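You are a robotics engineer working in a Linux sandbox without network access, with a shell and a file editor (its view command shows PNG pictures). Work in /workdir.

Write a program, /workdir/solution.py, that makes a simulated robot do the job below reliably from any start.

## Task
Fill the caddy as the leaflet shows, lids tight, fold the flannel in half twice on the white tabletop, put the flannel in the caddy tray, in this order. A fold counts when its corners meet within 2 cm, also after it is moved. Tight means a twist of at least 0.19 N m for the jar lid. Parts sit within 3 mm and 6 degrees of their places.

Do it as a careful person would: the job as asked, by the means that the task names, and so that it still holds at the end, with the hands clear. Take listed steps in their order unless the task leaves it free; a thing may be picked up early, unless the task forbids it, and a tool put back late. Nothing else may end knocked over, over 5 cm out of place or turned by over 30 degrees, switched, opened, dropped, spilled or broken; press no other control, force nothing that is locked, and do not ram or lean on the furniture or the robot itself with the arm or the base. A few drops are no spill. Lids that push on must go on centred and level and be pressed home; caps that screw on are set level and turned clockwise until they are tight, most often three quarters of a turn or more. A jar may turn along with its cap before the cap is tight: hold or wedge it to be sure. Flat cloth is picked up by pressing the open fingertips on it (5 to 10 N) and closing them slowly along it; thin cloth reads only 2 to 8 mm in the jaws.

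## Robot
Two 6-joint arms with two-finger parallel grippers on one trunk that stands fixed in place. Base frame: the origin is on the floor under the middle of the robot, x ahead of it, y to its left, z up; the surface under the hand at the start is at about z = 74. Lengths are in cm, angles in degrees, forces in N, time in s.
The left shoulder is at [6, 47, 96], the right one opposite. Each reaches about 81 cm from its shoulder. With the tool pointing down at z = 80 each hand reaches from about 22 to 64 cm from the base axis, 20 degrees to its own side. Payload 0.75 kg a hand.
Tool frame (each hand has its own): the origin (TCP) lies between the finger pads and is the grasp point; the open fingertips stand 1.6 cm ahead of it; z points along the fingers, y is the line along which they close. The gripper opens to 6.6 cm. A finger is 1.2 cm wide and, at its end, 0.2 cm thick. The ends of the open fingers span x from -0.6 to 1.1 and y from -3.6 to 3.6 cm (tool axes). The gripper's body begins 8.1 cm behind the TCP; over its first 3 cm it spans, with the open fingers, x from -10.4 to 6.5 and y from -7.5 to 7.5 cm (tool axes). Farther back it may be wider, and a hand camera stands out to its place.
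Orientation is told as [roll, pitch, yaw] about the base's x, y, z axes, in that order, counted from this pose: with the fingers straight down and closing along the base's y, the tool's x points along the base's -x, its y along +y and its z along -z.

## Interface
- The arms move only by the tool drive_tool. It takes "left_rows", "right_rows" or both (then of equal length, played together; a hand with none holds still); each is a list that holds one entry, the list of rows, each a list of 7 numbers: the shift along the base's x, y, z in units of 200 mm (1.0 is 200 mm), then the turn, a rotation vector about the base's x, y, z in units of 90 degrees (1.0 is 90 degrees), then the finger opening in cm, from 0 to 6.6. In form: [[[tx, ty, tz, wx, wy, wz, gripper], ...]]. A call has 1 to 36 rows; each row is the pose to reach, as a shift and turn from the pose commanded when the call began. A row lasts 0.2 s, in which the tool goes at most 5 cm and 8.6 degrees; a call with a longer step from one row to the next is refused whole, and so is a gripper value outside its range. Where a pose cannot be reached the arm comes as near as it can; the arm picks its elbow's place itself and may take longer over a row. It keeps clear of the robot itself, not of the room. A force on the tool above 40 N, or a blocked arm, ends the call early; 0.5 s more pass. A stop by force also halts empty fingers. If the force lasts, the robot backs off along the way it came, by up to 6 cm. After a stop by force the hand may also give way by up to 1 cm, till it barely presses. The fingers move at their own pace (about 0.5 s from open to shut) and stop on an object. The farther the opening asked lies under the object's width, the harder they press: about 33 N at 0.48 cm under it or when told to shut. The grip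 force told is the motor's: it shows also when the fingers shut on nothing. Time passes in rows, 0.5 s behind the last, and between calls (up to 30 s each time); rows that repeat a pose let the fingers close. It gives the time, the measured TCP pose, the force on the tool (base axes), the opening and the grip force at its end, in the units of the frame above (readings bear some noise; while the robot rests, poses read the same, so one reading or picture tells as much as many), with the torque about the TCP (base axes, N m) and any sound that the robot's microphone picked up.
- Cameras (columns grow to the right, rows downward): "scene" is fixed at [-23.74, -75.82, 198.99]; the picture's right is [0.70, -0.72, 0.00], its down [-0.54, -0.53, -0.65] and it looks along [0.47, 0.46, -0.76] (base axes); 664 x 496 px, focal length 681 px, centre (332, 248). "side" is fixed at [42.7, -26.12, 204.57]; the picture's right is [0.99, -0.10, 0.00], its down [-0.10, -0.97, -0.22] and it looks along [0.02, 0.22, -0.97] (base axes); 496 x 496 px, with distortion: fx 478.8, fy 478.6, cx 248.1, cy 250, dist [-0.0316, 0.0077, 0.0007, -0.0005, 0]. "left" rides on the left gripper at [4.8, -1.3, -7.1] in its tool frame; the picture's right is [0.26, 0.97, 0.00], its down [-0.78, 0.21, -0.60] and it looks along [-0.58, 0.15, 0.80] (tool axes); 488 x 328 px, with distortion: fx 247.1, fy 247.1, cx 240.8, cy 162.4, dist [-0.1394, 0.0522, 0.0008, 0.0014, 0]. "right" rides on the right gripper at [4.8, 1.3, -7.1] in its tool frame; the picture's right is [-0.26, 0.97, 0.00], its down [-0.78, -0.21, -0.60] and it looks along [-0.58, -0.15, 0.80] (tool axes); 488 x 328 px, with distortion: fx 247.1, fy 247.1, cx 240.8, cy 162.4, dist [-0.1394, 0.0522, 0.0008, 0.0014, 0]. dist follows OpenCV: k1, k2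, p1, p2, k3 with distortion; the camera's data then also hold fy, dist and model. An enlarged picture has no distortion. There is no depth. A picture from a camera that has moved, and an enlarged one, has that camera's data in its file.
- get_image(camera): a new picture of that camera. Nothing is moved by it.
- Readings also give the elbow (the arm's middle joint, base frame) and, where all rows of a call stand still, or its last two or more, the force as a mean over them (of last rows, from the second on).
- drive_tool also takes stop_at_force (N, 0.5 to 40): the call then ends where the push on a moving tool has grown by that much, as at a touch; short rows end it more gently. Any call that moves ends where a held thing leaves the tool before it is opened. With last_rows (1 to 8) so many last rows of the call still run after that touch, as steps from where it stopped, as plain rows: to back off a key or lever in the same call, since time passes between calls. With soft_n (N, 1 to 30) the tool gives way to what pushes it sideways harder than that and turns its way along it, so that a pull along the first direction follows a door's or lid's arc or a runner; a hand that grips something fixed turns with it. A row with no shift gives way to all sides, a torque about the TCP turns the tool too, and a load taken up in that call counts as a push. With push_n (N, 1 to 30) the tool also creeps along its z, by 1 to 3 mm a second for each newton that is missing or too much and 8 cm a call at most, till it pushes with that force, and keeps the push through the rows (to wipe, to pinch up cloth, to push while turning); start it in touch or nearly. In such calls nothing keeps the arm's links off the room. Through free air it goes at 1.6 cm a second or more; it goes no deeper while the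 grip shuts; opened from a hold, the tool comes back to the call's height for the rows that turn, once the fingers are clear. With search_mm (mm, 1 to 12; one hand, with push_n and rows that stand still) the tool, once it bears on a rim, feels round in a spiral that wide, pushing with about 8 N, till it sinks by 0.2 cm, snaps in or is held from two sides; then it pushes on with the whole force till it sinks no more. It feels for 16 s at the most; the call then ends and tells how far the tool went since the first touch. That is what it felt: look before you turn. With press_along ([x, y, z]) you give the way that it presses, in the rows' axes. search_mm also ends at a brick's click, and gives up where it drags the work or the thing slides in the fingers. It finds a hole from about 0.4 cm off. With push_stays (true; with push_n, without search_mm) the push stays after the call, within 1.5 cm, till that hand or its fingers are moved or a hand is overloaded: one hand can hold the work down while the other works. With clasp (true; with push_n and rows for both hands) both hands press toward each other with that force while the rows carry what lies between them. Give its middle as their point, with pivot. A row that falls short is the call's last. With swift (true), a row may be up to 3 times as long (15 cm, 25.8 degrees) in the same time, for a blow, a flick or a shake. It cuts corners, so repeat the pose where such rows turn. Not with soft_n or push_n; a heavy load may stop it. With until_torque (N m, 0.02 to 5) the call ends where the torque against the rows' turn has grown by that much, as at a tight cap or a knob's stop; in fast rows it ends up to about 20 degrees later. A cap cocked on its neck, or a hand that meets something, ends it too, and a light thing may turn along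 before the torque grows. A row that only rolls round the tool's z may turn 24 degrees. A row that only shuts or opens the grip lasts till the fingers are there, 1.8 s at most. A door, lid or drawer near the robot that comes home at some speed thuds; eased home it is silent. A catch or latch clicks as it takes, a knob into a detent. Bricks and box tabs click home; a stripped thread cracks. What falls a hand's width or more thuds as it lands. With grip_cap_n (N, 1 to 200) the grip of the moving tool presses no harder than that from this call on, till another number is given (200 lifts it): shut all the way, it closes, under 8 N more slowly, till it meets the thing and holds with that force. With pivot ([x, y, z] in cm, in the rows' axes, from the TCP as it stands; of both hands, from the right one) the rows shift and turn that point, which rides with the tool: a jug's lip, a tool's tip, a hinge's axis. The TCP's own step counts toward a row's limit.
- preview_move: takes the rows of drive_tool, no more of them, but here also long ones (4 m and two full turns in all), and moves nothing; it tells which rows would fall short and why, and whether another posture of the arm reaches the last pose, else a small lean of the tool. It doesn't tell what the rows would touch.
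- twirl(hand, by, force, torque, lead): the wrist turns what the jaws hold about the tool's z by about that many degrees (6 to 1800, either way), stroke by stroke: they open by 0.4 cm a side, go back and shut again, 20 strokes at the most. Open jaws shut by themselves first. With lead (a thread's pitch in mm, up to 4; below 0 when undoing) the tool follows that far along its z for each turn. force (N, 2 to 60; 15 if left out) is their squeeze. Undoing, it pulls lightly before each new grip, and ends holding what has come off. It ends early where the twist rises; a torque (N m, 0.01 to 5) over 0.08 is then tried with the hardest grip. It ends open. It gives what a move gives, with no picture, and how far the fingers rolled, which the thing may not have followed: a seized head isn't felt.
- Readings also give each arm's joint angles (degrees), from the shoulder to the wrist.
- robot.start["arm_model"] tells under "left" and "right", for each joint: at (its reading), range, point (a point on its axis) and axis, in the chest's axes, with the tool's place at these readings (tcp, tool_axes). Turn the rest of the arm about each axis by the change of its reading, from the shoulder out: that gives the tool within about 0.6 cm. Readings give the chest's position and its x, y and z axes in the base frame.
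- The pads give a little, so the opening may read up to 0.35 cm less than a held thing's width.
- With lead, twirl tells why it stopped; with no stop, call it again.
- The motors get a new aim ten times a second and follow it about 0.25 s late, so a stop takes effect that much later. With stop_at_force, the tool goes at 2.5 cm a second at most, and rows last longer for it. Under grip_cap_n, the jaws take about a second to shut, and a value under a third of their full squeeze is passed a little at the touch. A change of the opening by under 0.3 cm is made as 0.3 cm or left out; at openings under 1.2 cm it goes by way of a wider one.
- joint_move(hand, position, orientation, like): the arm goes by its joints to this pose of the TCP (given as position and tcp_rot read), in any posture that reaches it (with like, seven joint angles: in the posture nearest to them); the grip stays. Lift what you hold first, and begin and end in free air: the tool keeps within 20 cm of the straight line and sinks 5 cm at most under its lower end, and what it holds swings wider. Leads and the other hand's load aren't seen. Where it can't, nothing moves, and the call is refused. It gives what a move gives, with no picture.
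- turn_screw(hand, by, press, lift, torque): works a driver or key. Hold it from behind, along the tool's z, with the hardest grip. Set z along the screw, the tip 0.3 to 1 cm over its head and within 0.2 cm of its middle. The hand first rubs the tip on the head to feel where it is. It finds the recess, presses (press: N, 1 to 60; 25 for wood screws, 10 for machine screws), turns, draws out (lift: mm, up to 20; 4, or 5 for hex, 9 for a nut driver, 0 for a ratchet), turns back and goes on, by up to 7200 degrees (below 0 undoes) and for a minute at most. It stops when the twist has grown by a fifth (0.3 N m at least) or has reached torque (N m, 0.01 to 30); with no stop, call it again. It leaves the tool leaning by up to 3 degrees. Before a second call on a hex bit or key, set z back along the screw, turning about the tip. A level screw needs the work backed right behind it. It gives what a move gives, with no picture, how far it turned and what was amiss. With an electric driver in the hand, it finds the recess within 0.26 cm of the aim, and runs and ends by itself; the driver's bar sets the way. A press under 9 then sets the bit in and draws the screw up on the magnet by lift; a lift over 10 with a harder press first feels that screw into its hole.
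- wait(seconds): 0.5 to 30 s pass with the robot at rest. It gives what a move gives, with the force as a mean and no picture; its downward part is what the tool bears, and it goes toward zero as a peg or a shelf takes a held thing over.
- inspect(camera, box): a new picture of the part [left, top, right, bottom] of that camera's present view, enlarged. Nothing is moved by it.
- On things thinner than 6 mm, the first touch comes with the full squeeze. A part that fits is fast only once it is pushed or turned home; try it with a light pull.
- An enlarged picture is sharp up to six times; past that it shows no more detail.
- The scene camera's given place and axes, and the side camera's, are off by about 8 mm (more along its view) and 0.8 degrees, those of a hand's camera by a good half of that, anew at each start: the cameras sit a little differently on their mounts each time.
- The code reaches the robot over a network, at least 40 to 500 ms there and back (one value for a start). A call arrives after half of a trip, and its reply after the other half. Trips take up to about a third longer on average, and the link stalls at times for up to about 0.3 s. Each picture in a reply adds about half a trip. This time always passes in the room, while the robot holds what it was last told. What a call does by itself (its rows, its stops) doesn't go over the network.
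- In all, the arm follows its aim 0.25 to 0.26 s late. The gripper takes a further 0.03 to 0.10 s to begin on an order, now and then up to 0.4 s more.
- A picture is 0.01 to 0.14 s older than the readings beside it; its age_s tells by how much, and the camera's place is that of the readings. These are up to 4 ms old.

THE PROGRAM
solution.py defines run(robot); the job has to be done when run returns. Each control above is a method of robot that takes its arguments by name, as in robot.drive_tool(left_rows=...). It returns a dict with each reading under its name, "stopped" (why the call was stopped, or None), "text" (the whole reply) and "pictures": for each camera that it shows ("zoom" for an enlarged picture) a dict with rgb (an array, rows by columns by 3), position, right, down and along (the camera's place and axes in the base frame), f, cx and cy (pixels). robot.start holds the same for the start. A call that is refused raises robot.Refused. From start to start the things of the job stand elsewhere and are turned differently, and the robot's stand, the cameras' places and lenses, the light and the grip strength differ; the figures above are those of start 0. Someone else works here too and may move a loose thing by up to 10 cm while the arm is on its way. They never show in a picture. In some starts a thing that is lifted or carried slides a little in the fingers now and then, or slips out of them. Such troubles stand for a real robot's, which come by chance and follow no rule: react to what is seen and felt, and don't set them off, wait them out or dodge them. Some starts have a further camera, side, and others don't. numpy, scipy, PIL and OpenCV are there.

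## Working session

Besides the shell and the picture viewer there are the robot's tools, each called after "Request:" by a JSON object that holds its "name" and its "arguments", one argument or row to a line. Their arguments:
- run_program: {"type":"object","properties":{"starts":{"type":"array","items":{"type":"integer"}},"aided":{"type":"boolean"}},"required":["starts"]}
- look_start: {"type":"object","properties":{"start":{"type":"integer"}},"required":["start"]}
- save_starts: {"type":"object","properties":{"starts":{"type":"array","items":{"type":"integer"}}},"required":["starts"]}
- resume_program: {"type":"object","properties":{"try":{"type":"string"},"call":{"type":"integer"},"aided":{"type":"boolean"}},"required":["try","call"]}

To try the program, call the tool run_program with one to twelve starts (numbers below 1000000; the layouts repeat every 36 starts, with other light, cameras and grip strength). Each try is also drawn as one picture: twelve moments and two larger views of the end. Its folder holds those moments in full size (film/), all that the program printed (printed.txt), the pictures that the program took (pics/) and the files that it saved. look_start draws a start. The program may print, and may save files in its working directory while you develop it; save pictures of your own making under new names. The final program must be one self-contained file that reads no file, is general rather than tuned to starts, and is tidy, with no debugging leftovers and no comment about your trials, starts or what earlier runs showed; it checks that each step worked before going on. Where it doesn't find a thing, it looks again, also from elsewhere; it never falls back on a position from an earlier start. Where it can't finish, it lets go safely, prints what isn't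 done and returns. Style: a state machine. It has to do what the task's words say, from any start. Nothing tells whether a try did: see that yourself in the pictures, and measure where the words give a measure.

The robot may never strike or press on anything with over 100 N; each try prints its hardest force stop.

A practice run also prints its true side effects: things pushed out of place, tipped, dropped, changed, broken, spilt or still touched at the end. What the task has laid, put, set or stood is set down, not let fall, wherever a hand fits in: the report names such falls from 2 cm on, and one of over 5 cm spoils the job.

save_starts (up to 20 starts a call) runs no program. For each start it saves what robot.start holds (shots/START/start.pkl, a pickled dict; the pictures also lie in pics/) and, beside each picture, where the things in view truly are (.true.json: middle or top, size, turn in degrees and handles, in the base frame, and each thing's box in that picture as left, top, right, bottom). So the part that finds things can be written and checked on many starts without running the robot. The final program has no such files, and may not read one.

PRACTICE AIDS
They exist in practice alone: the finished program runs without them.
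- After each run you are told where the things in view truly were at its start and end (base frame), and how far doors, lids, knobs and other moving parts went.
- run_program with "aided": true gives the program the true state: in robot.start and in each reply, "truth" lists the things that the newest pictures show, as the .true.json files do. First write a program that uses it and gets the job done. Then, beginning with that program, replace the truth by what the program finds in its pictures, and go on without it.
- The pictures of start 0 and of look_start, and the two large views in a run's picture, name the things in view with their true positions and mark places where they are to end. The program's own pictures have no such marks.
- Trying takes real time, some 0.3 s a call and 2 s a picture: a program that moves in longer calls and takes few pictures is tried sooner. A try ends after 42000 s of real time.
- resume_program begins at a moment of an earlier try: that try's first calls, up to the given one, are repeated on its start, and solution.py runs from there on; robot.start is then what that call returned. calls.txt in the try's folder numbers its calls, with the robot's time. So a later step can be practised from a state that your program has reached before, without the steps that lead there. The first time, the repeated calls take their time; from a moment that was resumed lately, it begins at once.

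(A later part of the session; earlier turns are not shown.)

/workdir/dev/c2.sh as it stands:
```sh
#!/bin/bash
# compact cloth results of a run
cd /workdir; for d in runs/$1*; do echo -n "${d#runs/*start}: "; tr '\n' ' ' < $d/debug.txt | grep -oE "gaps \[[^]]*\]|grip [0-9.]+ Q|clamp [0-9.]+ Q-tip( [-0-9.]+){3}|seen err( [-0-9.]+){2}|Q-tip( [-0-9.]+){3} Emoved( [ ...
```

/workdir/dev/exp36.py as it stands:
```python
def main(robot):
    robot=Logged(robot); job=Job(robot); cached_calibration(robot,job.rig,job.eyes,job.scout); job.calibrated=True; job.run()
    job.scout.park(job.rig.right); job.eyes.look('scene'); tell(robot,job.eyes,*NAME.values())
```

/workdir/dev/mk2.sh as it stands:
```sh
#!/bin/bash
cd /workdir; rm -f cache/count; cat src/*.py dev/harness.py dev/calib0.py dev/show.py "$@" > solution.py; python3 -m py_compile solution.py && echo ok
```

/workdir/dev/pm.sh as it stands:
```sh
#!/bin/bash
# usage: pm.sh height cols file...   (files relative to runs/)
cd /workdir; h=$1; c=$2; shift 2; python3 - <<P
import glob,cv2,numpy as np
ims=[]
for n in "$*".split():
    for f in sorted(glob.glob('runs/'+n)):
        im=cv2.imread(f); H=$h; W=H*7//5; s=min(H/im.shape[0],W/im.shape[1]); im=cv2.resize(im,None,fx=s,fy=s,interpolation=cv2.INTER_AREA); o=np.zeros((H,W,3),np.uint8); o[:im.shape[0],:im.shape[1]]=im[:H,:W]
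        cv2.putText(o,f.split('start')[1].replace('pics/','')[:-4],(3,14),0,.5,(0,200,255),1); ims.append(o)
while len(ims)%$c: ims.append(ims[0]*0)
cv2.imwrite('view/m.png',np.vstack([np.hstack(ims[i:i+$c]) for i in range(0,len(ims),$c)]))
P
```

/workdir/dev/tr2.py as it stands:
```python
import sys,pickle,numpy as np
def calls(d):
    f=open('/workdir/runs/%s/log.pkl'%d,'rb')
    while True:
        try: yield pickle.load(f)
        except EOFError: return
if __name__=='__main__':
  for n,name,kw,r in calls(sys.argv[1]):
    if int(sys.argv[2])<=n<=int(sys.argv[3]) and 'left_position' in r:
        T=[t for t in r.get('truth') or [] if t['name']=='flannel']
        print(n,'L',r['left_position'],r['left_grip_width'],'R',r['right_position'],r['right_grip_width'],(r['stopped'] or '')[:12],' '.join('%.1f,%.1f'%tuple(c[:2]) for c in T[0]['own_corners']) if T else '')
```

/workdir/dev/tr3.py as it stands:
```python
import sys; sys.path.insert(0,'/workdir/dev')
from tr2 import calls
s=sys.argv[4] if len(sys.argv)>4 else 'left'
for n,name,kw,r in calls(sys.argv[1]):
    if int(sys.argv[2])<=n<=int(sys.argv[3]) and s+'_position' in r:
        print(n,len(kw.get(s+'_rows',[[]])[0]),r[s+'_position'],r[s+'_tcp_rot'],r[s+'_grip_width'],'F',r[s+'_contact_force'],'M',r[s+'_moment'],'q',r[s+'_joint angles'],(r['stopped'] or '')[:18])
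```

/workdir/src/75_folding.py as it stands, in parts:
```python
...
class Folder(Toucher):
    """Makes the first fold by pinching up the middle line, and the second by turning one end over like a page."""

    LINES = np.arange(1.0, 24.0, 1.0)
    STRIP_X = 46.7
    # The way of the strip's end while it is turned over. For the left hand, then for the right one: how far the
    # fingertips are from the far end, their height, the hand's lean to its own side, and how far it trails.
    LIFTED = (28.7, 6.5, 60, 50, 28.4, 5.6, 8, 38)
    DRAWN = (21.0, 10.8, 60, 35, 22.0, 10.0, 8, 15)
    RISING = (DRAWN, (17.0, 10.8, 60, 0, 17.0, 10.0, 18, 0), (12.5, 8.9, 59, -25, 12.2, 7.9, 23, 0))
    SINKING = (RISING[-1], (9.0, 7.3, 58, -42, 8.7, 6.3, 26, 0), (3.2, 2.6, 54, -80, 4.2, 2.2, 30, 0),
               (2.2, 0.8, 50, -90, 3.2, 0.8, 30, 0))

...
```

```bash
cd /workdir; cut -c1-330 runs/144_*/debug.txt | tr -s ' ' | uniq -f4; dev/pm.sh 330 2 '144_*/a?.jpg'
```

```text
FROM 141_start3622 549 0.04
4 [33.75 4.33 77.41] [ 0.5 -1.2 3.4] ["right joints allow a turn about the tool's z of: [160.0, -40.0]"]
5 [33.77 4.66 76.86] [ 0.9 -1. 2.2] ["right joints allow a turn about the tool's z of: [160.0, -40.0]"]
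6 [33.88 4.56 75.99] [ 0.8 -0.4 3. ] ["right joints allow a turn about the tool's z of: [160.0, -40.0]"]
9 [36.9 -0.12 76.68] [0.4 0.1 1.6] ["right joints allow a turn about the tool's z of: [140.0, -210.0]"]
SLID right [ 1.8 10.2 -7.2] [-0.03 0.05 -0.08]
 | slid moved [[0.0, 0.0], [0.0, 0.0], [0.0, 0.0], [0.0, 0.0]]11 [34.95 -0.56 73.99] [-0.02 -0.34 2.43] ["right joints allow a turn about the tool's z of: [140.0, -200.0]"]
SCOOP right -0.19 0.0
12 [33.28 -1.08 79.61] [ 5.8 -5.6 -8.5] ["left joints allow a turn about the tool's z of: [150.0, -190.0]", "right joints allow a turn about the tool's z of: [150.0, -190.0]"]
16 [33.24 -0.7 77.1 ] [ 1.3 -0.8 3.3] ["right joints allow a turn about the tool's z of: [160.0, -30.0]"]
17 [33.48 -0.14 76.79] [ 0.7 -1.6 3.7] ["right joints allow a turn about the tool's z of: [160.0, -40.0]"]
18 [33.5 -0.25 75.83] [ 1.3 -2.2 3.1] ["right joints allow a turn about the tool's z of: [160.0, -30.0]"]
21 [36.56 -4.62 76.79] [0.5 0.2 2.1] ["right joints allow a turn about the tool's z of: [130.0, -220.0]"]
SLID right [ 2.4 8.4 -8.4] [-0.07 0.04 -0.15]
 | slid moved [[0.0, 0.0], [0.0, 0.0], [0.0, 0.0], [0.0, 0.0]]23 [34.66 -4.89 74.59] [-0.24 0.04 2.51] ["right joints allow a turn about the tool's z of: [130.0, -50.0]"]
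SCOOP right -0.15 0.0
24 [33.03 -5.66 79.71] [ 5.2 -4.4 -5.1] ["left joints allow a turn about the tool's z of: [150.0, -190.0]", "right joints allow a turn about the tool's z of: [150.0, -70.0]"]
```

View /workdir/view/m.png

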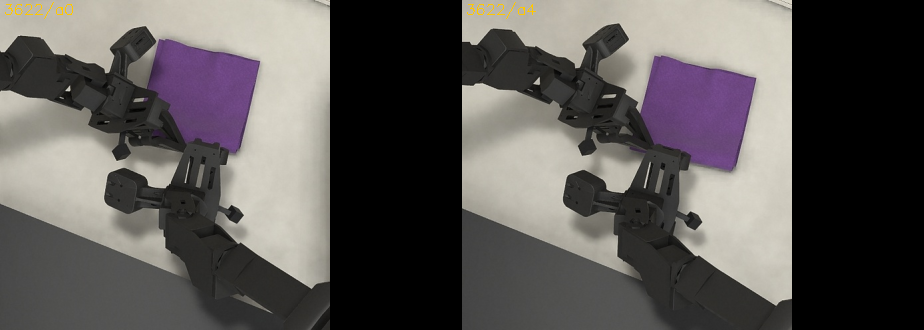

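```bash
cd /workdir && sed -i 's/STRIP_X = 46.7/STRIP_X = 46.5/' src/75_folding.py && dev/mk2.sh dev/exp36.py
```

```text
ok
```

Request:
{"name": "run_program", "arguments": {
  "starts": [3605,3614,3620,3625,3627,3615,3618,3600,3601,3603,3606,3607],
  "aided": true
}}

```text
start 3605: the program ran to its end; ended at 955 s after 543 calls; force stops 0; side effects: none; picture: runs/145_start3605/film.png
truly, at the start (base frame, cm): caddy middle [42.6, -23.0, 75.5], turned -103.0 degrees; soaking jar middle [37.6, 34.5, 76.8], turned 132.0 degrees; ring sieve middle [23.0, 14.5, 76.3], turned -157.0 degrees; silver wash bottle middle [47.4, 30.4, 78.5], turned -160.0 degrees; eye loupe middle [32.1, 26.0, 76.2], turned 107.0 degrees; ring brush middle [21.6, 41.1, 78.5], turned -73.0 degrees; jar lid middle [52.7, 47.9, 74.7], turned 97.0 degrees; bottle cap middle [38.5, 45.5, 75.0], turned -8.0 degrees; flannel middle [43.2, 9.5, 74.2], its own corners [[26.9, 22.2, 74.1], [29.9, -6.2, 74.3], [59.5, -3.3, 74.1], [56.6, 25.2, 74.1]], 96% lying open; white tabletop top [51.2, 12.5, 74.0], turned -90.0 degrees; caddy tray top [47.0, -24.0, 74.8], turned -103.0 degrees; leaflet middle [71.5, -2.9, 87.3], turned -89.0 degrees
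truly, at the end (base frame, cm): caddy middle [42.6, -23.0, 75.5], turned -103.0 degrees; soaking jar middle [34.3, -14.5, 77.6], turned -90.0 degrees; ring sieve middle [34.2, -14.4, 77.5], turned -40.0 degrees; silver wash bottle middle [30.7, -21.0, 79.3], turned 136.0 degrees; eye loupe middle [29.1, -27.4, 77.0], turned 52.0 degrees; ring brush middle [34.8, -25.3, 79.3], turned -89.0 degrees; jar lid middle [34.3, -14.5, 80.0], turned 117.0 degrees; bottle cap middle [30.7, -21.0, 83.4], turned -62.0 degrees; flannel middle [46.6, -23.3, 75.2], its own corners [[37.9, -27.3, 74.9], [38.1, -28.3, 75.6], [38.2, -28.5, 75.2], [37.8, -27.8, 75.0]], 26% lying open; white tabletop top [51.2, 12.5, 74.0], turned -90.0 degrees; caddy tray top [47.0, -24.0, 74.8], turned -103.0 degrees
done

start 3614: the program ran to its end; ended at 1318 s after 689 calls; force stops 0; side effects: none; picture: runs/145_start3614/film.png
truly, at the start (base frame, cm): caddy middle [39.5, -23.8, 75.5], turned 174.0 degrees; soaking jar middle [23.0, 31.6, 76.8], turned 161.0 degrees; ring sieve middle [39.6, 33.9, 76.3], turned -44.0 degrees; silver wash bottle middle [34.7, 41.0, 78.5], turned -141.0 degrees; eye loupe middle [46.8, 48.8, 76.2], turned -111.0 degrees; ring brush middle [41.1, 44.5, 78.5], turned -77.0 degrees; jar lid middle [26.5, 46.4, 74.7], turned 137.0 degrees; bottle cap middle [22.4, 11.1, 75.0], turned -45.0 degrees; flannel middle [41.9, 11.6, 74.2], its own corners [[25.8, 24.5, 74.1], [28.5, -3.8, 74.3], [58.0, -1.4, 74.1], [55.5, 27.1, 74.1]], 97% lying open; white tabletop top [51.2, 12.5, 74.0], turned -90.0 degrees; caddy tray top [39.0, -28.4, 74.8], turned 174.0 degrees; leaflet middle [71.5, 4.2, 87.3], turned -88.0 degrees
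truly, at the end (base frame, cm): caddy middle [39.5, -23.8, 75.5], turned 174.0 degrees; soaking jar middle [46.8, -14.5, 77.6], turned -10.0 degrees; ring sieve middle [46.6, -14.6, 77.5], turned 164.0 degrees; silver wash bottle middle [39.8, -11.8, 79.3], turned -160.0 degrees; eye loupe middle [33.3, -11.1, 77.0], turned -93.0 degrees; ring brush middle [36.3, -16.5, 79.4], turned -135.0 degrees; jar lid middle [46.8, -14.5, 80.0], turned -48.0 degrees; bottle cap middle [39.8, -11.8, 83.4], turned -113.0 degrees; flannel middle [46.3, 7.4, 74.1], its own corners [[61.5, 2.1, 74.1], [32.2, -1.3, 74.1], [32.4, -1.2, 74.3], [61.9, 1.8, 74.2]], 52% lying open; white tabletop top [51.2, 12.5, 74.0], turned -90.0 degrees; caddy tray top [39.0, -28.4, 74.8], turned 174.0 degrees; leaflet middle [71.5, 4.2, 87.3], turned -88.0 degrees
seat: the loupe does not go into its seat
fold_twice: there is no room to turn the flannel's end over
fold_twice: the fingers do not hold the flannel as meant
fold_twice: the fingers do not hold the flannel as meant
fold_twice: the fingers do not hold the flannel as meant
not done: fold it again, put it in the tray

start 3620: the program ran to its end; ended at 863 s after 516 calls; force stops 0; side effects: none; picture: runs/145_start3620/film.png
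truly, at the start (base frame, cm): caddy middle [38.1, -32.7, 75.5], turned -70.0 degrees; soaking jar middle [22.0, -1.2, 76.8], turned 49.0 degrees; ring sieve middle [48.7, 48.6, 76.3], turned -50.0 degrees; silver wash bottle middle [37.4, 53.2, 78.5], turned 144.0 degrees; eye loupe middle [44.5, 36.2, 76.2], turned -50.0 degrees; ring brush middle [32.3, 47.7, 78.5], turned -55.0 degrees; jar lid middle [24.7, 30.0, 74.7], turned 173.0 degrees; bottle cap middle [21.8, 7.6, 75.0], turned -155.0 degrees; flannel middle [44.4, 8.5, 74.2], its own corners [[28.7, 22.0, 74.1], [30.4, -6.5, 74.3], [60.1, -5.1, 74.1], [58.5, 23.6, 74.1]], 97% lying open; white tabletop top [51.2, 7.5, 74.0], turned -90.0 degrees; caddy tray top [42.5, -31.1, 74.8], turned -70.0 degrees; leaflet middle [72.2, -1.6, 87.3], turned -88.0 degrees
truly, at the end (base frame, cm): caddy middle [38.1, -32.7, 75.5], turned -70.0 degrees; soaking jar middle [26.5, -30.1, 77.6], turned -76.0 degrees; ring sieve middle [26.5, -30.1, 77.5], turned 61.0 degrees; silver wash bottle middle [27.1, -37.5, 79.3], turned 54.0 degrees; eye loupe middle [29.5, -43.7, 77.0], turned -100.0 degrees; ring brush middle [32.9, -38.8, 79.3], turned -172.0 degrees; jar lid middle [26.5, -30.1, 80.0], turned 170.0 degrees; bottle cap middle [27.1, -37.5, 83.4], turned 96.0 degrees; flannel middle [41.2, -31.1, 75.2], its own corners [[36.2, -39.7, 74.9], [36.5, -40.0, 75.6], [37.1, -40.1, 75.2], [36.8, -39.7, 75.1]], 26% lying open; white tabletop top [51.2, 7.5, 74.0], turned -90.0 degrees; caddy tray top [42.5, -31.1, 74.8], turned -70.0 degrees
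done

start 3625: the program ran to its end; ended at 1077 s after 562 calls; force stops 0; side effects: none; picture: runs/145_start3625/film.png
truly, at the start (base frame, cm): caddy middle [42.2, -31.5, 75.5], turned -66.0 degrees; soaking jar middle [30.8, 26.0, 76.8], turned 155.0 degrees; ring sieve middle [39.4, 28.4, 76.3], turned 116.0 degrees; silver wash bottle middle [23.6, 35.7, 78.5], turned -170.0 degrees; eye loupe middle [22.7, 18.9, 76.2], turned 177.0 degrees; ring brush middle [23.2, 40.5, 78.5], turned -92.0 degrees; jar lid middle [51.4, 38.4, 74.7], turned -68.0 degrees; bottle cap middle [23.4, -10.4, 75.0], turned 41.0 degrees; flannel middle [43.2, 4.5, 74.2], its own corners [[26.9, 17.2, 74.1], [29.9, -11.2, 74.3], [59.5, -8.3, 74.1], [56.6, 20.2, 74.1]], 96% lying open; white tabletop top [51.2, 7.5, 74.0], turned -90.0 degrees; caddy tray top [46.4, -29.6, 74.8], turned -66.0 degrees; leaflet middle [71.2, -8.6, 87.3], turned -91.0 degrees
truly, at the end (base frame, cm): caddy middle [42.2, -31.5, 75.5], turned -66.0 degrees; soaking jar middle [30.4, -29.6, 77.6], turned -48.0 degrees; ring sieve middle [30.3, -29.8, 77.5], turned -107.0 degrees; silver wash bottle middle [31.5, -36.9, 79.3], turned 155.0 degrees; eye loupe middle [34.1, -43.1, 77.0], turned 124.0 degrees; ring brush middle [37.3, -38.0, 79.3], turned -66.0 degrees; jar lid middle [30.4, -29.6, 80.0], turned -44.0 degrees; bottle cap middle [31.5, -36.9, 83.4], turned -94.0 degrees; flannel middle [45.9, -29.3, 75.2], its own corners [[41.7, -38.3, 74.9], [41.9, -38.3, 75.6], [42.5, -38.4, 75.2], [41.6, -38.6, 75.1]], 26% lying open; white tabletop top [51.2, 7.5, 74.0], turned -90.0 degrees; caddy tray top [46.4, -29.6, 74.8], turned -66.0 degrees
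hand_over: the lid is not where it was
stow: the fingertip does not slide on the table
done

start 3627: the program ran to its end; ended at 988 s after 559 calls; force stops 0; side effects: none; picture: runs/145_start3627/film.png
truly, at the start (base frame, cm): caddy middle [35.3, -31.3, 75.5], turned 180.0 degrees; soaking jar middle [25.1, 24.8, 76.8], turned 134.0 degrees; ring sieve middle [31.8, 47.3, 76.3], turned 127.0 degrees; silver wash bottle middle [51.9, 37.3, 78.5], turned -59.0 degrees; eye loupe middle [23.0, -2.0, 76.2], turned -56.0 degrees; ring brush middle [36.7, 35.0, 78.5], turned -58.0 degrees; jar lid middle [30.5, 39.2, 74.7], turned -79.0 degrees; bottle cap middle [42.8, 29.8, 75.0], turned -42.0 degrees; flannel middle [43.2, 4.5, 74.2], its own corners [[26.9, 17.2, 74.1], [29.9, -11.2, 74.3], [59.5, -8.3, 74.1], [56.6, 20.2, 74.1]], 96% lying open; white tabletop top [51.2, 7.5, 74.0], turned -90.0 degrees; caddy tray top [35.3, -35.9, 74.8], turned 180.0 degrees; leaflet middle [71.3, -13.1, 87.3], turned -87.0 degrees
truly, at the end (base frame, cm): caddy middle [35.3, -31.3, 75.5], turned 180.0 degrees; soaking jar middle [41.7, -21.3, 77.6], turned -79.0 degrees; ring sieve middle [41.6, -21.4, 77.5], turned -120.0 degrees; silver wash bottle middle [34.5, -19.3, 79.3], turned -109.0 degrees; eye loupe middle [27.9, -19.3, 77.0], turned -29.0 degrees; ring brush middle [31.3, -24.3, 79.4], turned -128.0 degrees; jar lid middle [41.7, -21.3, 80.0], turned 0.0 degrees; bottle cap middle [34.5, -19.3, 83.4], turned 118.0 degrees; flannel middle [34.9, -36.0, 75.2], its own corners [[41.6, -43.3, 74.9], [41.3, -43.4, 75.6], [41.7, -43.3, 75.3], [41.8, -43.2, 75.0]], 26% lying open; white tabletop top [51.2, 7.5, 74.0], turned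 -90.0 degrees; caddy tray top [35.3, -35.9, 74.8], turned 180.0 degrees
fold_twice: the fingertip does not slide on the table
done

start 3615: the program ran to its end; ended at 860 s after 538 calls; force stops 0; side effects: none; picture: runs/145_start3615/film.png
truly, at the start (base frame, cm): caddy middle [40.8, -27.4, 75.5], turned 94.0 degrees; soaking jar middle [53.3, 26.9, 76.8], turned -82.0 degrees; ring sieve middle [28.7, 30.4, 76.3], turned -65.0 degrees; silver wash bottle middle [30.9, -2.3, 78.5], turned 114.0 degrees; eye loupe middle [49.2, 48.7, 76.2], turned 84.0 degrees; ring brush middle [50.5, 43.9, 78.5], turned -67.0 degrees; jar lid middle [35.7, 48.7, 74.7], turned 28.0 degrees; bottle cap middle [43.0, 26.5, 75.0], turned 8.0 degrees; flannel middle [48.2, 4.5, 74.2], its own corners [[31.9, 17.2, 74.1], [34.9, -11.2, 74.3], [64.5, -8.3, 74.1], [61.6, 20.2, 74.1]], 96% lying open; white tabletop top [56.2, 7.5, 74.0], turned -90.0 degrees; caddy tray top [36.3, -27.7, 74.8], turned 94.0 degrees
truly, at the end (base frame, cm): caddy middle [40.8, -27.4, 75.5], turned 94.0 degrees; soaking jar middle [51.2, -33.0, 77.6], turned 106.0 degrees; ring sieve middle [51.0, -33.1, 77.5], turned 63.0 degrees; silver wash bottle middle [52.8, -25.8, 79.3], turned 108.0 degrees; eye loupe middle [52.2, -19.2, 77.0], turned -66.0 degrees; ring brush middle [47.5, -22.9, 79.3], turned 165.0 degrees; jar lid middle [51.2, -33.0, 80.0], turned 65.0 degrees; bottle cap middle [52.8, -25.8, 83.4], turned -11.0 degrees; flannel middle [34.7, -27.2, 75.5], its own corners [[33.7, -33.2, 74.9], [28.4, -35.1, 75.4], [28.7, -35.2, 75.0], [27.8, -34.4, 74.9]], 25% lying open; white tabletop top [56.2, 7.5, 74.0], turned -90.0 degrees; caddy tray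 top [36.2, -27.7, 74.8], turned 94.0 degrees
fold_twice: the fingertip does not slide on the table
done

start 3618: the program ran to its end; ended at 983 s after 535 calls; force stops 0; side effects: none; picture: runs/145_start3618/film.png
truly, at the start (base frame, cm): caddy middle [44.5, -30.5, 75.5], turned -67.0 degrees; soaking jar middle [37.9, 36.3, 76.8], turned -117.0 degrees; ring sieve middle [50.6, 37.3, 76.3], turned 74.0 degrees; silver wash bottle middle [57.1, 29.5, 78.5], turned 10.0 degrees; eye loupe middle [28.6, 10.4, 76.2], turned 101.0 degrees; ring brush middle [38.5, 45.5, 78.5], turned -67.0 degrees; jar lid middle [28.3, 46.5, 74.7], turned -106.0 degrees; bottle cap middle [35.1, 51.2, 75.0], turned -34.0 degrees; flannel middle [50.1, 4.4, 74.2], its own corners [[33.8, 17.2, 74.1], [36.9, -11.3, 74.3], [66.0, -8.5, 75.0], [63.4, 20.1, 74.1]], 97% lying open; white tabletop top [56.2, 7.5, 74.0], turned -90.0 degrees; caddy tray top [48.8, -28.8, 74.8], turned -67.0 degrees
truly, at the end (base frame, cm): caddy middle [44.5, -30.5, 75.5], turned -67.0 degrees; soaking jar middle [32.7, -28.5, 77.6], turned 7.0 degrees; ring sieve middle [32.7, -28.6, 77.5], turned -171.0 degrees; silver wash bottle middle [33.8, -35.9, 79.3], turned -7.0 degrees; eye loupe middle [36.4, -42.0, 77.0], turned 101.0 degrees; ring brush middle [39.6, -37.0, 79.3], turned -43.0 degrees; jar lid middle [32.7, -28.5, 80.0], turned 174.0 degrees; bottle cap middle [33.8, -35.9, 83.4], turned -125.0 degrees; flannel middle [48.3, -28.8, 75.2], its own corners [[43.6, -37.3, 74.9], [44.3, -37.9, 75.6], [44.9, -37.9, 75.2], [44.2, -37.8, 74.9]], 26% lying open; white tabletop top [56.2, 7.5, 74.0], turned -90.0 degrees; caddy tray top [48.8, -28.8,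 74.8], turned -67.0 degrees
hand_over: the jar is not where it was
done

start 3600: the program ran to its end; ended at 964 s after 556 calls; force stops 0; side effects: none; picture: runs/145_start3600/film.png
truly, at the start (base frame, cm): caddy middle [44.4, -29.0, 75.5], turned -68.0 degrees; soaking jar middle [36.8, 34.5, 76.8], turned 49.0 degrees; ring sieve middle [37.9, 56.6, 76.3], turned -4.0 degrees; silver wash bottle middle [39.3, 24.6, 78.5], turned 122.0 degrees; eye loupe middle [27.8, 15.1, 76.2], turned 4.0 degrees; ring brush middle [43.7, 37.4, 78.5], turned -106.0 degrees; jar lid middle [26.2, 40.6, 74.7], turned 100.0 degrees; bottle cap middle [53.2, 44.6, 75.0], turned -69.0 degrees; flannel middle [48.2, 4.5, 74.2], its own corners [[31.9, 17.2, 74.1], [34.9, -11.2, 74.3], [64.5, -8.3, 74.1], [61.6, 20.2, 74.1]], 96% lying open; white tabletop top [56.2, 7.5, 74.0], turned -90.0 degrees; caddy tray top [48.7, -27.3, 74.8], turned -68.0 degrees
truly, at the end (base frame, cm): caddy middle [44.4, -29.0, 75.5], turned -68.0 degrees; soaking jar middle [32.7, -26.8, 77.6], turned -172.0 degrees; ring sieve middle [32.6, -26.7, 77.5], turned -150.0 degrees; silver wash bottle middle [33.6, -34.1, 79.3], turned 78.0 degrees; eye loupe middle [36.1, -40.3, 77.0], turned -9.0 degrees; ring brush middle [39.4, -35.3, 79.3], turned 154.0 degrees; jar lid middle [32.7, -26.8, 80.0], turned 102.0 degrees; bottle cap middle [33.6, -34.1, 83.4], turned -142.0 degrees; flannel middle [46.6, 0.2, 74.2], its own corners [[61.3, -6.6, 74.1], [31.5, -6.8, 74.1], [31.8, -7.1, 74.2], [61.7, -6.8, 74.2]], 53% lying open; white tabletop top [56.2, 7.5, 74.0], turned -90.0 degrees; caddy tray top [48.7, -27.3, 74.8], turned -68.0 degrees
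hand_over: the jar is not where it was
fold_twice: the fingertip does not slide on the table
fold_twice: the fingertip does not slide on the table
fold_twice: the fingertip does not slide on the table
fold_twice: the fingertip does not slide on the table
not done: fold it again, put it in the tray

start 3601: the program ran to its end; ended at 1043 s after 698 calls; force stops 0; side effects: none; picture: runs/145_start3601/film.png
truly, at the start (base frame, cm): caddy middle [43.7, -30.3, 75.5], turned -100.0 degrees; soaking jar middle [26.3, 8.3, 76.8], turned -168.0 degrees; ring sieve middle [51.5, 47.1, 76.3], turned -28.0 degrees; silver wash bottle middle [37.1, 20.5, 78.5], turned -27.0 degrees; eye loupe middle [29.1, 29.6, 76.2], turned 163.0 degrees; ring brush middle [50.3, 30.3, 78.5], turned -105.0 degrees; jar lid middle [42.0, 34.7, 74.7], turned 83.0 degrees; bottle cap middle [27.8, 22.9, 75.0], turned -66.0 degrees; flannel middle [48.2, 4.5, 74.2], its own corners [[31.9, 17.2, 74.1], [34.9, -11.2, 74.3], [64.5, -8.3, 74.1], [61.6, 20.2, 74.1]], 96% lying open; white tabletop top [56.2, 7.5, 74.0], turned -90.0 degrees; caddy tray top [48.2, -31.1, 74.8], turned -100.0 degrees
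truly, at the end (base frame, cm): caddy middle [43.6, -30.3, 75.5], turned -100.0 degrees; soaking jar middle [34.9, -22.2, 77.6], turned 5.0 degrees; ring sieve middle [34.8, -22.2, 77.5], turned 79.0 degrees; silver wash bottle middle [31.7, -28.9, 79.3], turned -84.0 degrees; eye loupe middle [30.5, -35.4, 77.0], turned 109.0 degrees; ring brush middle [36.0, -33.0, 79.3], turned -98.0 degrees; jar lid middle [34.9, -22.2, 80.0], turned 38.0 degrees; bottle cap middle [31.7, -28.9, 83.4], turned -84.0 degrees; flannel middle [25.0, -22.5, 75.7], its own corners [[21.9, -24.8, 72.3], [22.3, -28.2, 74.1], [22.1, -26.5, 74.1], [21.3, -26.4, 72.5]], 15% lying open; white tabletop top [56.2, 7.5, 74.0], turned -90.0 degrees; caddy tray top [48.2, -31.1, 74.8], turned -100.0 degrees
fold_twice: the fingertip does not slide on the table
stow: the caddy is not in sight
view_flannel: the flannel's outline is not in sight
view_flannel: the flannel's outline is not in sight
view_flannel: the flannel's outline is not in sight
not done: put it in the tray

start 3603: the program ran to its end; ended at 491 s after 367 calls; force stops 5, the hardest at 47 N; side effects: none; picture: runs/145_start3603/film.png
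truly, at the start (base frame, cm): caddy middle [41.8, -29.3, 75.5], turned -23.0 degrees; soaking jar middle [48.2, 29.2, 76.8], turned -158.0 degrees; ring sieve middle [60.0, 41.0, 76.3], turned 7.0 degrees; silver wash bottle middle [27.0, 12.1, 78.5], turned 128.0 degrees; eye loupe middle [34.7, 34.4, 76.2], turned -81.0 degrees; ring brush middle [29.8, 41.8, 78.5], turned -53.0 degrees; jar lid middle [46.7, 53.1, 74.7], turned 41.0 degrees; bottle cap middle [40.8, 40.8, 75.0], turned 143.0 degrees; flannel middle [50.0, 5.5, 74.2], its own corners [[34.7, 19.3, 74.1], [35.7, -9.2, 74.3], [65.3, -8.5, 74.1], [64.4, 20.2, 74.1]], 97% lying open; white tabletop top [56.2, 7.5, 74.0], turned -90.0 degrees; caddy tray top [43.5, -25.0, 74.8], turned -23.0 degrees
truly, at the end (base frame, cm): caddy middle [41.8, -29.3, 75.5], turned -23.0 degrees; soaking jar middle [32.1, -36.0, 77.6], turned 115.0 degrees; ring sieve middle [32.0, -36.0, 77.5], turned -82.0 degrees; silver wash bottle middle [27.0, 12.1, 78.5], turned 128.0 degrees; eye loupe middle [34.7, 34.4, 76.2], turned -81.0 degrees; ring brush middle [29.8, 41.8, 78.5], turned -53.0 degrees; jar lid middle [28.8, -25.9, 74.7], turned 72.0 degrees; bottle cap middle [40.8, 40.8, 75.0], turned 143.0 degrees; flannel middle [50.0, 5.5, 74.2], its own corners [[34.7, 19.3, 74.1], [35.7, -9.2, 74.3], [65.3, -8.5, 74.1], [64.4, 20.2, 74.1]], 97% lying open; white tabletop top [56.2, 7.5, 74.0], turned -90.0 degrees; caddy tray top [43.6, -25.0, 74.8], turned -23.0 degrees; supply carton middle [80.5, 47.0, 79.0], turned -87.0 degrees
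seat: stopped in row 21 (right hand): the held thing left the tool; the commanded pose is now the measured one
seat: stopped in row 6 (right hand): the force on the tool passed its limit at 40 N (the readings are from after the stop); the commanded pose is now the measured one
seat: stopped in row 6 (right hand): the force on the tool passed its limit at 47 N (the readings are from after the stop); the commanded pose is now the measured one
seat: stopped in row 6 (right hand): the force on the tool passed its limit at 41 N (the readings are from after the stop); the commanded pose is now the measured one
while letting go: stopped in row 4 (right hand): the force on the tool passed its limit at 40 N (the readings are from after the stop); the commanded pose is now the measured one
not done: seat the lid, seat the bottle, seat the cap, seat the loupe, seat the brush, fold the flannel once, fold it again, put it in the tray

start 3606: the program ran to its end; ended at 959 s after 547 calls; force stops 0; side effects: none; picture: runs/145_start3606/film.png
truly, at the start (base frame, cm): caddy middle [42.5, -29.1, 75.5], turned -158.0 degrees; soaking jar middle [27.5, -2.1, 76.8], turned 59.0 degrees; ring sieve middle [37.2, 32.2, 76.3], turned 65.0 degrees; silver wash bottle middle [30.6, 27.2, 78.5], turned -51.0 degrees; eye loupe middle [57.7, 35.3, 76.2], turned 28.0 degrees; ring brush middle [27.8, 36.9, 78.5], turned -74.0 degrees; jar lid middle [34.7, 47.0, 74.7], turned -92.0 degrees; bottle cap middle [46.5, 26.8, 75.0], turned 111.0 degrees; flannel middle [49.7, 6.1, 74.2], its own corners [[33.7, 19.2, 74.1], [36.1, -9.3, 74.3], [65.7, -7.1, 74.1], [63.4, 21.5, 74.1]], 97% lying open; white tabletop top [56.2, 7.5, 74.0], turned -90.0 degrees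; caddy tray top [44.1, -33.4, 74.8], turned -158.0 degrees
truly, at the end (base frame, cm): caddy middle [42.5, -29.1, 75.5], turned -158.0 degrees; soaking jar middle [44.6, -17.5, 77.6], turned -108.0 degrees; ring sieve middle [44.7, -17.4, 77.5], turned -145.0 degrees; silver wash bottle middle [37.3, -18.2, 79.3], turned -102.0 degrees; eye loupe middle [31.2, -20.6, 77.0], turned 31.0 degrees; ring brush middle [36.2, -24.0, 79.3], turned -135.0 degrees; jar lid middle [44.6, -17.5, 80.0], turned -133.0 degrees; bottle cap middle [37.3, -18.2, 83.4], turned 77.0 degrees; flannel middle [43.8, -33.3, 75.2], its own corners [[35.2, -29.1, 74.9], [35.1, -28.8, 75.6], [35.1, -29.2, 75.2], [34.7, -29.0, 75.1]], 26% lying open; white tabletop top [56.2, 7.5, 74.0], turned -90.0 degrees; caddy tray top [44.1, -33.4, 74.8], turned -158.0 degrees
done

start 3607: the program ran to its end; ended at 977 s after 563 calls; force stops 0; side effects: none; picture: runs/145_start3607/film.png
truly, at the start (base frame, cm): caddy middle [45.3, -28.9, 75.5], turned -8.0 degrees; soaking jar middle [57.2, 28.4, 76.8], turned -20.0 degrees; ring sieve middle [40.3, 46.4, 76.3], turned 124.0 degrees; silver wash bottle middle [48.5, 54.2, 78.5], turned 147.0 degrees; eye loupe middle [35.8, 21.9, 76.2], turned -58.0 degrees; ring brush middle [29.2, 34.6, 78.5], turned -107.0 degrees; jar lid middle [43.2, 29.1, 74.7], turned 175.0 degrees; bottle cap middle [31.4, 28.0, 75.0], turned 62.0 degrees; flannel middle [49.9, 5.5, 74.2], its own corners [[34.3, 19.0, 74.1], [35.9, -9.5, 74.3], [65.5, -8.1, 74.1], [64.0, 20.5, 74.1]], 96% lying open; white tabletop top [56.2, 7.5, 74.0], turned -90.0 degrees; caddy tray top [45.9, -24.3, 74.8], turned -8.0 degrees
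truly, at the end (base frame, cm): caddy middle [45.3, -28.9, 75.5], turned -8.0 degrees; soaking jar middle [37.6, -37.9, 77.6], turned 148.0 degrees; ring sieve middle [37.6, -37.9, 77.5], turned -156.0 degrees; silver wash bottle middle [44.5, -40.9, 79.3], turned 117.0 degrees; eye loupe middle [51.0, -41.8, 77.0], turned -24.0 degrees; ring brush middle [48.3, -36.4, 79.3], turned 55.0 degrees; jar lid middle [37.6, -37.9, 80.0], turned 112.0 degrees; bottle cap middle [44.5, -40.9, 83.4], turned 170.0 degrees; flannel middle [46.0, -24.7, 75.2], its own corners [[51.5, -32.7, 74.9], [51.9, -32.7, 75.6], [52.0, -32.5, 75.2], [52.0, -32.6, 75.0]], 26% lying open; white tabletop top [56.2, 7.5, 74.0], turned -90.0 degrees; caddy tray top [45.9, -24.3, 74.8], turned -8.0 degrees
done
```

```bash
cd /workdir; dev/c2.sh 145 | sed -E 's/TRAY [^|]*\|//'; grep -H -E "TROUBLE|CRASH" runs/145_*/debug.txt | sed 's/runs.145_start//; s/.debug.txt//' | cut -c1-130
```

```text
3600: TROUBLE 57|gaps [0.4 0.5]|TROUBLE 497|gaps [0.4 0.5]|TROUBLE 514|gaps [0.4 0.5]|TROUBLE 531|gaps [0.4 0.5]|TROUBLE 548|
3601: gaps [0.4 0.5]|TROUBLE 495|gaps [0.4 0.5]|grip 0.25 Q|clamp 0.25 Q-tip -2.2 -2.0 1.9|seen err -0.0 -0.1|Q-tip 0.3 -1.5 2.5 Emoved 1.1 0.8|end 1.51 Q-E -0.0 1.1 0.4|scoop 0.37|true 9.1 9.7 10.3 10.3|TROUBLE 571|TROUBLE 615|TROUBLE 654|TROUBLE 693|
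3603: TROUBLE 177|TROUBLE 228|TROUBLE 271|TROUBLE 356|
3605: gaps [0.5 0.7]|grip 0.23 Q|clamp 0.23 Q-tip -3.1 -1.8 2.4|seen err 0.7 -0.1|Q-tip -0.3 -1.8 2.8 Emoved 0.8 0.6|end 0.91 Q-E 0.3 0.5 0.4|scoop 0.30|true 9.1 10.1 10.2 10.0|tray 1.27|
3606: gaps [0.5 0.5]|grip 0.23 Q|clamp 0.25 Q-tip -2.7 -1.9 2.5|seen err -0.2 -0.4|Q-tip 0.3 -1.8 2.8 Emoved 1.0 0.7|end 0.87 Q-E -0.5 0.0 0.4|scoop 0.34|true 8.7 9.4 10.4 10.3|tray 0.77|
3607: gaps [0.4 0.5]|grip 0.24 Q|clamp 0.21 Q-tip -3.1 -2.5 2.4|seen err 0.4 -0.0|Q-tip -0.2 -2.3 2.8 Emoved 0.6 0.5|end 0.98 Q-E 0.0 -0.1 0.5|scoop 0.30|true 8.9 9.7 10.1 10.1|tray 0.81|
3614: TROUBLE 405|gaps [0.5 0.5]|grip 0.23 Q|clamp 0.23 Q-tip -2.0 -3.1 2.3|TROUBLE 580|gaps [0.4 0.6]|grip 0.00 Q|TROUBLE 622|gaps [0.3 0.6]|grip 0.00 Q|TROUBLE 643|gaps [0.3 0.5]|grip 0.00 Q|TROUBLE 679|
3615: gaps [0.3 0.5]|TROUBLE 453|gaps [0.2 0.5]|grip 0.24 Q|clamp 0.23 Q-tip -2.5 -2.7 2.4|seen err -0.5 0.5|Q-tip 0.8 -2.6 3.2 Emoved 0.1 0.2|end 1.39 Q-E 0.6 0.8 0.5|scoop 0.32|true 9.8 10.6 10.7 10.6|tray 6.02|
3618: TROUBLE 18|gaps [0.4 0.5]|grip 0.25 Q|clamp 0.23 Q-tip -2.6 -1.9 2.4|seen err -0.1 -0.1|Q-tip 0.4 -2.0 2.9 Emoved 0.7 0.7|end 1.27 Q-E 0.2 0.8 0.4|scoop 0.36|true 9.3 10.1 10.3 10.3|tray 1.46|
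3620: gaps [0.7 0.8]|grip 0.23 Q|clamp 0.22 Q-tip -2.6 -2.0 2.0|seen err 0.7 -1.0|Q-tip -0.4 -2.3 2.0 Emoved 1.2 1.1|end 0.73 Q-E 0.1 0.2 0.4|scoop 0.30|true 9.6 10.3 10.3 10.7|tray 1.03|
3625: TROUBLE 111|gaps [0.4 0.6]|grip 0.23 Q|clamp 0.25 Q-tip -2.4 -1.5 2.3|seen err -0.1 -0.5|Q-tip 0.4 -1.7 2.5 Emoved 1.2 0.8|end 1.01 Q-E 0.1 0.6 0.4|TROUBLE 508|scoop 0.32|true 9.2 9.9 10.4 10.4|tray 0.93|
3627: gaps [0.3 0.4]|TROUBLE 476|gaps [0.3 0.4]|grip 0.25 Q|clamp 0.23 Q-tip -3.0 -2.8 2.2|seen err 0.6 -0.1|Q-tip -0.3 -2.9 2.4 Emoved 1.7 1.3|end 1.15 Q-E -0.3 -0.0 0.7|scoop 0.32|true 8.9 10.0 10.5 10.7|tray 0.81|
3600:TROUBLE 57 hand_over the jar is not where it was [(array([37.14, 34.3 , 83.45]), 6.6), (array([ 27.73, -49.88, 101.85]), 6.6)
3600:TROUBLE 497 fold_twice the fingertip does not slide on the table [(array([35.14,  5.72, 77.17]), 4.99), (array([ 33.34, -11.3
3600:TROUBLE 514 fold_twice the fingertip does not slide on the table [(array([35.19,  5.89, 77.16]), 4.92), (array([ 33.22, -11.4
3600:TROUBLE 531 fold_twice the fingertip does not slide on the table [(array([35.15,  5.76, 77.17]), 4.99), (array([ 33.23, -11.1
3600:TROUBLE 548 fold_twice the fingertip does not slide on the table [(array([35.27,  5.94, 77.17]), 4.95), (array([ 33.37, -11.2
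3601:TROUBLE 495 fold_twice the fingertip does not slide on the table [(array([35.34,  5.51, 77.04]), 4.95), (array([ 33.87, -11.5
3601:TROUBLE 571 stow the caddy is not in sight [(array([ 30.01,  42.12, 101.96]), 4.05), (array([ 27.05, -24.51, 105.18]), 0.3)]
3601:TROUBLE 615 view_flannel the flannel's outline is not in sight [(array([ 33.  ,  37.94, 102.38]), 4.05), (array([ 23.84, -19.
3601:TROUBLE 654 view_flannel the flannel's outline is not in sight [(array([ 33.26,  38.18, 102.91]), 4.05), (array([ 23.79, -19.
3601:TROUBLE 693 view_flannel the flannel's outline is not in sight [(array([ 33.22,  37.97, 102.76]), 4.05), (array([ 23.64, -19.
3603:TROUBLE 177 seat stopped in row 21 (right hand): the held thing left the tool; the commanded pose is now the measured one [(a
3603:TROUBLE 228 seat stopped in row 6 (right hand): the force on the tool passed its limit at 40 N (the readings are from after t
3603:TROUBLE 271 seat stopped in row 6 (right hand): the force on the tool passed its limit at 47 N (the readings are from after t
3603:TROUBLE 356 seat stopped in row 6 (right hand): the force on the tool passed its limit at 41 N (the readings are from after t
3614:TROUBLE 405 seat the loupe does not go into its seat [(array([ 30.18,  42.09, 102.54]), 5.7), (array([ 32.46, -11.19,  82.36]
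3614:TROUBLE 580 fold_twice there is no room to turn the flannel's end over [(array([32.28, 15.65, 81.29]), 0.23), (array([31.5 , 
3614:TROUBLE 622 fold_twice the fingers do not hold the flannel as meant [(array([33.4 , 15.17, 75.81]), 0.0), (array([32.36, -1.9
3614:TROUBLE 643 fold_twice the fingers do not hold the flannel as meant [(array([32.06, 12.53, 75.76]), 0.0), (array([33.21, -4.2
3614:TROUBLE 679 fold_twice the fingers do not hold the flannel as meant [(array([33.99, 14.63, 75.83]), 0.0), (array([33.19, -2.3
3615:TROUBLE 453 fold_twice the fingertip does not slide on the table [(array([35.43,  5.9 , 76.96]), 4.96), (array([ 33.87, -11.2
3618:TROUBLE 18 hand_over the jar is not where it was [(array([37.58, 36.05, 83.2 ]), 6.6), (array([ 27.85, -50.09, 101.7 ]), 6.6)
3625:TROUBLE 111 hand_over the lid is not where it was [(array([51.17, 38.22, 79.14]), 6.6), (array([ 28.08, -50.1 , 101.92]), 6.6
3625:TROUBLE 508 stow the fingertip does not slide on the table [(array([46.83,  8.47, 76.7 ]), 3.96), (array([41.74,  0.61, 77.89
3627:TROUBLE 476 fold_twice the fingertip does not slide on the table [(array([34.97,  5.69, 77.33]), 5.01), (array([ 33.33, -11.1
```

```bash
cd /workdir && echo '141_* 145_*' > cache/sources; for d in runs/145_* runs/141_start36{16,19,21,22,23}; do echo -n "${d#runs/}: "; grep -oE "SLID left.*|SEEN [0-9]+ 1 \[ *4[^]]*\]|SCOOP left.*" $d/debug.txt | tr -s ' ' | sed 's/SLID left//; s/SCOOP left/lv/' | tr '\n' '|'; echo; done; python3 dev/tr3.py 145_start3600 495 497 left; grep "SLID right" runs/145_start3625/debug.txt | grep -oE "SLID.*"
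```

```text
145_start3600: SEEN 491 1 [ 46.6 0.1 -90.8]| [-4.7 13.4 11.3] [-1.27 -0.87 0.04]|SEEN 508 1 [ 46.6 0. -90.7]| [-4.6 15.3 12.5] [-1.27 -1.02 0.05]|SEEN 525 1 [ 46.6 0.1 -90.7]| [-3.9 13. 8.8] [-1.24 -0.87 0.02]|SEEN 542 1 [ 46.6 0. -90.7]| [-5.9 14.1 10.9] [-1.34 -1.06 0.02]|
145_start3601: SEEN 489 1 [ 46.7 -0. -88.8]| [-1.3 11. 7.6] [-1.49 -1.05 0.06]|SEEN 506 1 [ 46.7 -0. -88.8]| [-3.3 3.8 3.9] [0.1 0.01 0.05]|lv 0.02 0.25|
145_start3603: 
145_start3605: SEEN 469 1 [ 46.5 4.6 -91.6]| [ 4.3 -2.5 -6.8] [-0.17 -0.1 -0.22]|lv 0.19 0.23|
145_start3606: SEEN 477 1 [ 46.5 3.7 -91.1]| [ 2.4 -1.3 -7.4] [-0.18 0.02 -0.05]|lv 0.14 0.23|
145_start3607: SEEN 493 1 [ 46.5 4. -90.5]| [ 3.2 -1.1 -4.3] [-0.21 -0.03 -0.23]|lv 0.09 0.24|
145_start3614: SEEN 562 1 [ 46.5 9.3 -90. ]| [ 6. -1.1 -6.7] [-0.18 0.11 -0.19]|lv 0.06 0.23|SEEN 595 1 [ 41.5 9.1 -90.8]|SEEN 599 1 [ 41.4 9.1 -91.1]|SEEN 614 1 [ 45.7 8.9 -92.4]| [ 5.6 -1.6 -6.6] [-0.26 0.02 -0.13]|lv 0.07 0.0|SEEN 635 1 [ 45.1 8. -85.4]| [-4.2 6.4 5.4] [-0.28 -0.12 0.02]|lv 0.07 0.0|SEEN 656 1 [ 44.6 7.5 -81. ]|SEEN 671 1 [ 46.3 8.6 -90.2]| [ 5.6 -2.2 -7.2] [-0.27 0.06 -0.16]|lv 0.04 0.0|
145_start3615: SEEN 447 1 [ 47. 0.1 -90. ]| [-0.9 5. 3.3] [-1.29 -0.82 0.05]|SEEN 464 1 [ 47.1 0.1 -90.1]| [-3.2 3.9 3.5] [0.24 0.07 0.05]|lv -0.08 0.24|
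145_start3618: SEEN 457 1 [ 46.6 -0.1 -90.8]| [-4.6 4.6 4.8] [0.16 0.23 0.01]|lv 0.13 0.25|
145_start3620: SEEN 439 1 [ 45.9 0.1 -90.1]| [-4.6 4. 4.7] [ 0.02 0.11 -0.03]|lv 0.09 0.23|
145_start3625: SEEN 458 1 [ 46.4 -0. -90. ]| [-1.9 3.1 3.8] [-0.04 0.16 -0.09]|lv 0.16 0.23|
145_start3627: SEEN 470 1 [ 46.4 -0. -90.3]| [-2.7 7.5 6.2] [-1.36 -0.9 -0.01]|SEEN 487 1 [ 46.4 0. -90.5]| [-4.6 6.3 7.7] [-0.26 -0.18 0.02]|lv 0.27 0.25|
141_start3616: SEEN 464 1 [ 49.2 -0.1 -90.9]| [-3.3 2.9 3.2] [-0.17 0.06 -0.02]|lv 0.24 0.25|
141_start3619: SEEN 528 1 [ 48.8 3. -90.2]| [ 0. 1.6 -2.3] [-0.21 -0.15 0.02]|lv -0.12 0.24|
141_start3621: SEEN 480 1 [ 48.2 2.4 -92.5]| [ 5.7 -3.4 -5.7] [-0.1 0.07 -0.11]|lv 0.41 0.24|
141_start3622: SEEN 515 1 [ 48.5 4. -92.6]| [ 6.4 -4. -7.6] [ 0.01 0.13 -0.13]|lv 0.26 0.25|
141_start3623: SEEN 460 1 [ 48.8 1. -90.3]| [-4.6 5.1 3.1] [-0.14 0.13 -0.27]|lv 0.04 0.26|
495 3 [35.51, 8.57, 77.5] [-57.9, -1.5, -4.9] 5.04 F [-5.5, 4.0, 5.5] M [0.21, -0.1, 0.01] q [35.1, 40.6, 0.0, 112.8, 101.9, 47.8, -60.6] 
496 6 [35.58, 8.52, 76.99] [-58.0, -1.3, -4.6] 4.92 F [-5.2, 9.2, 15.1] M [0.55, 0.14, 0.09] q [35.1, 41.5, 0.0, 112.4, 102.7, 48.0, -61.2] 
497 14 [33.9, 5.35, 77.05] [-57.7, -1.9, -3.2] 4.99 F [-4.7, 13.4, 11.3] M [0.24, 0.04, -0.02] q [41.0, 41.4, 0.0, 112.0, 109.8, 44.3, -62.4] 
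SLID right [ 3.   9.8 -6.8] [ 0.12 -0.31  0.03]
SLID right [ 5.8 11.1 -2.5] [0.94 1.61 0.03]
SLID right [ -4.9 -10.4   4.9] [ 0.11 -0.08 -0.05]
```

```bash
cd /workdir && f() { ls runs/145_start$1/*trouble_.jpg | sed -n "$2" | sed 's#runs/##'; }; dev/pm.sh 260 4 $(f 3600 1p) $(f 3601 5,6p) 145_start3615/tray.jpg $(f 3603 '2p;5,6p') $(f 3614 '2p;6,7p;9,10p')
```

```text
(no output)
```

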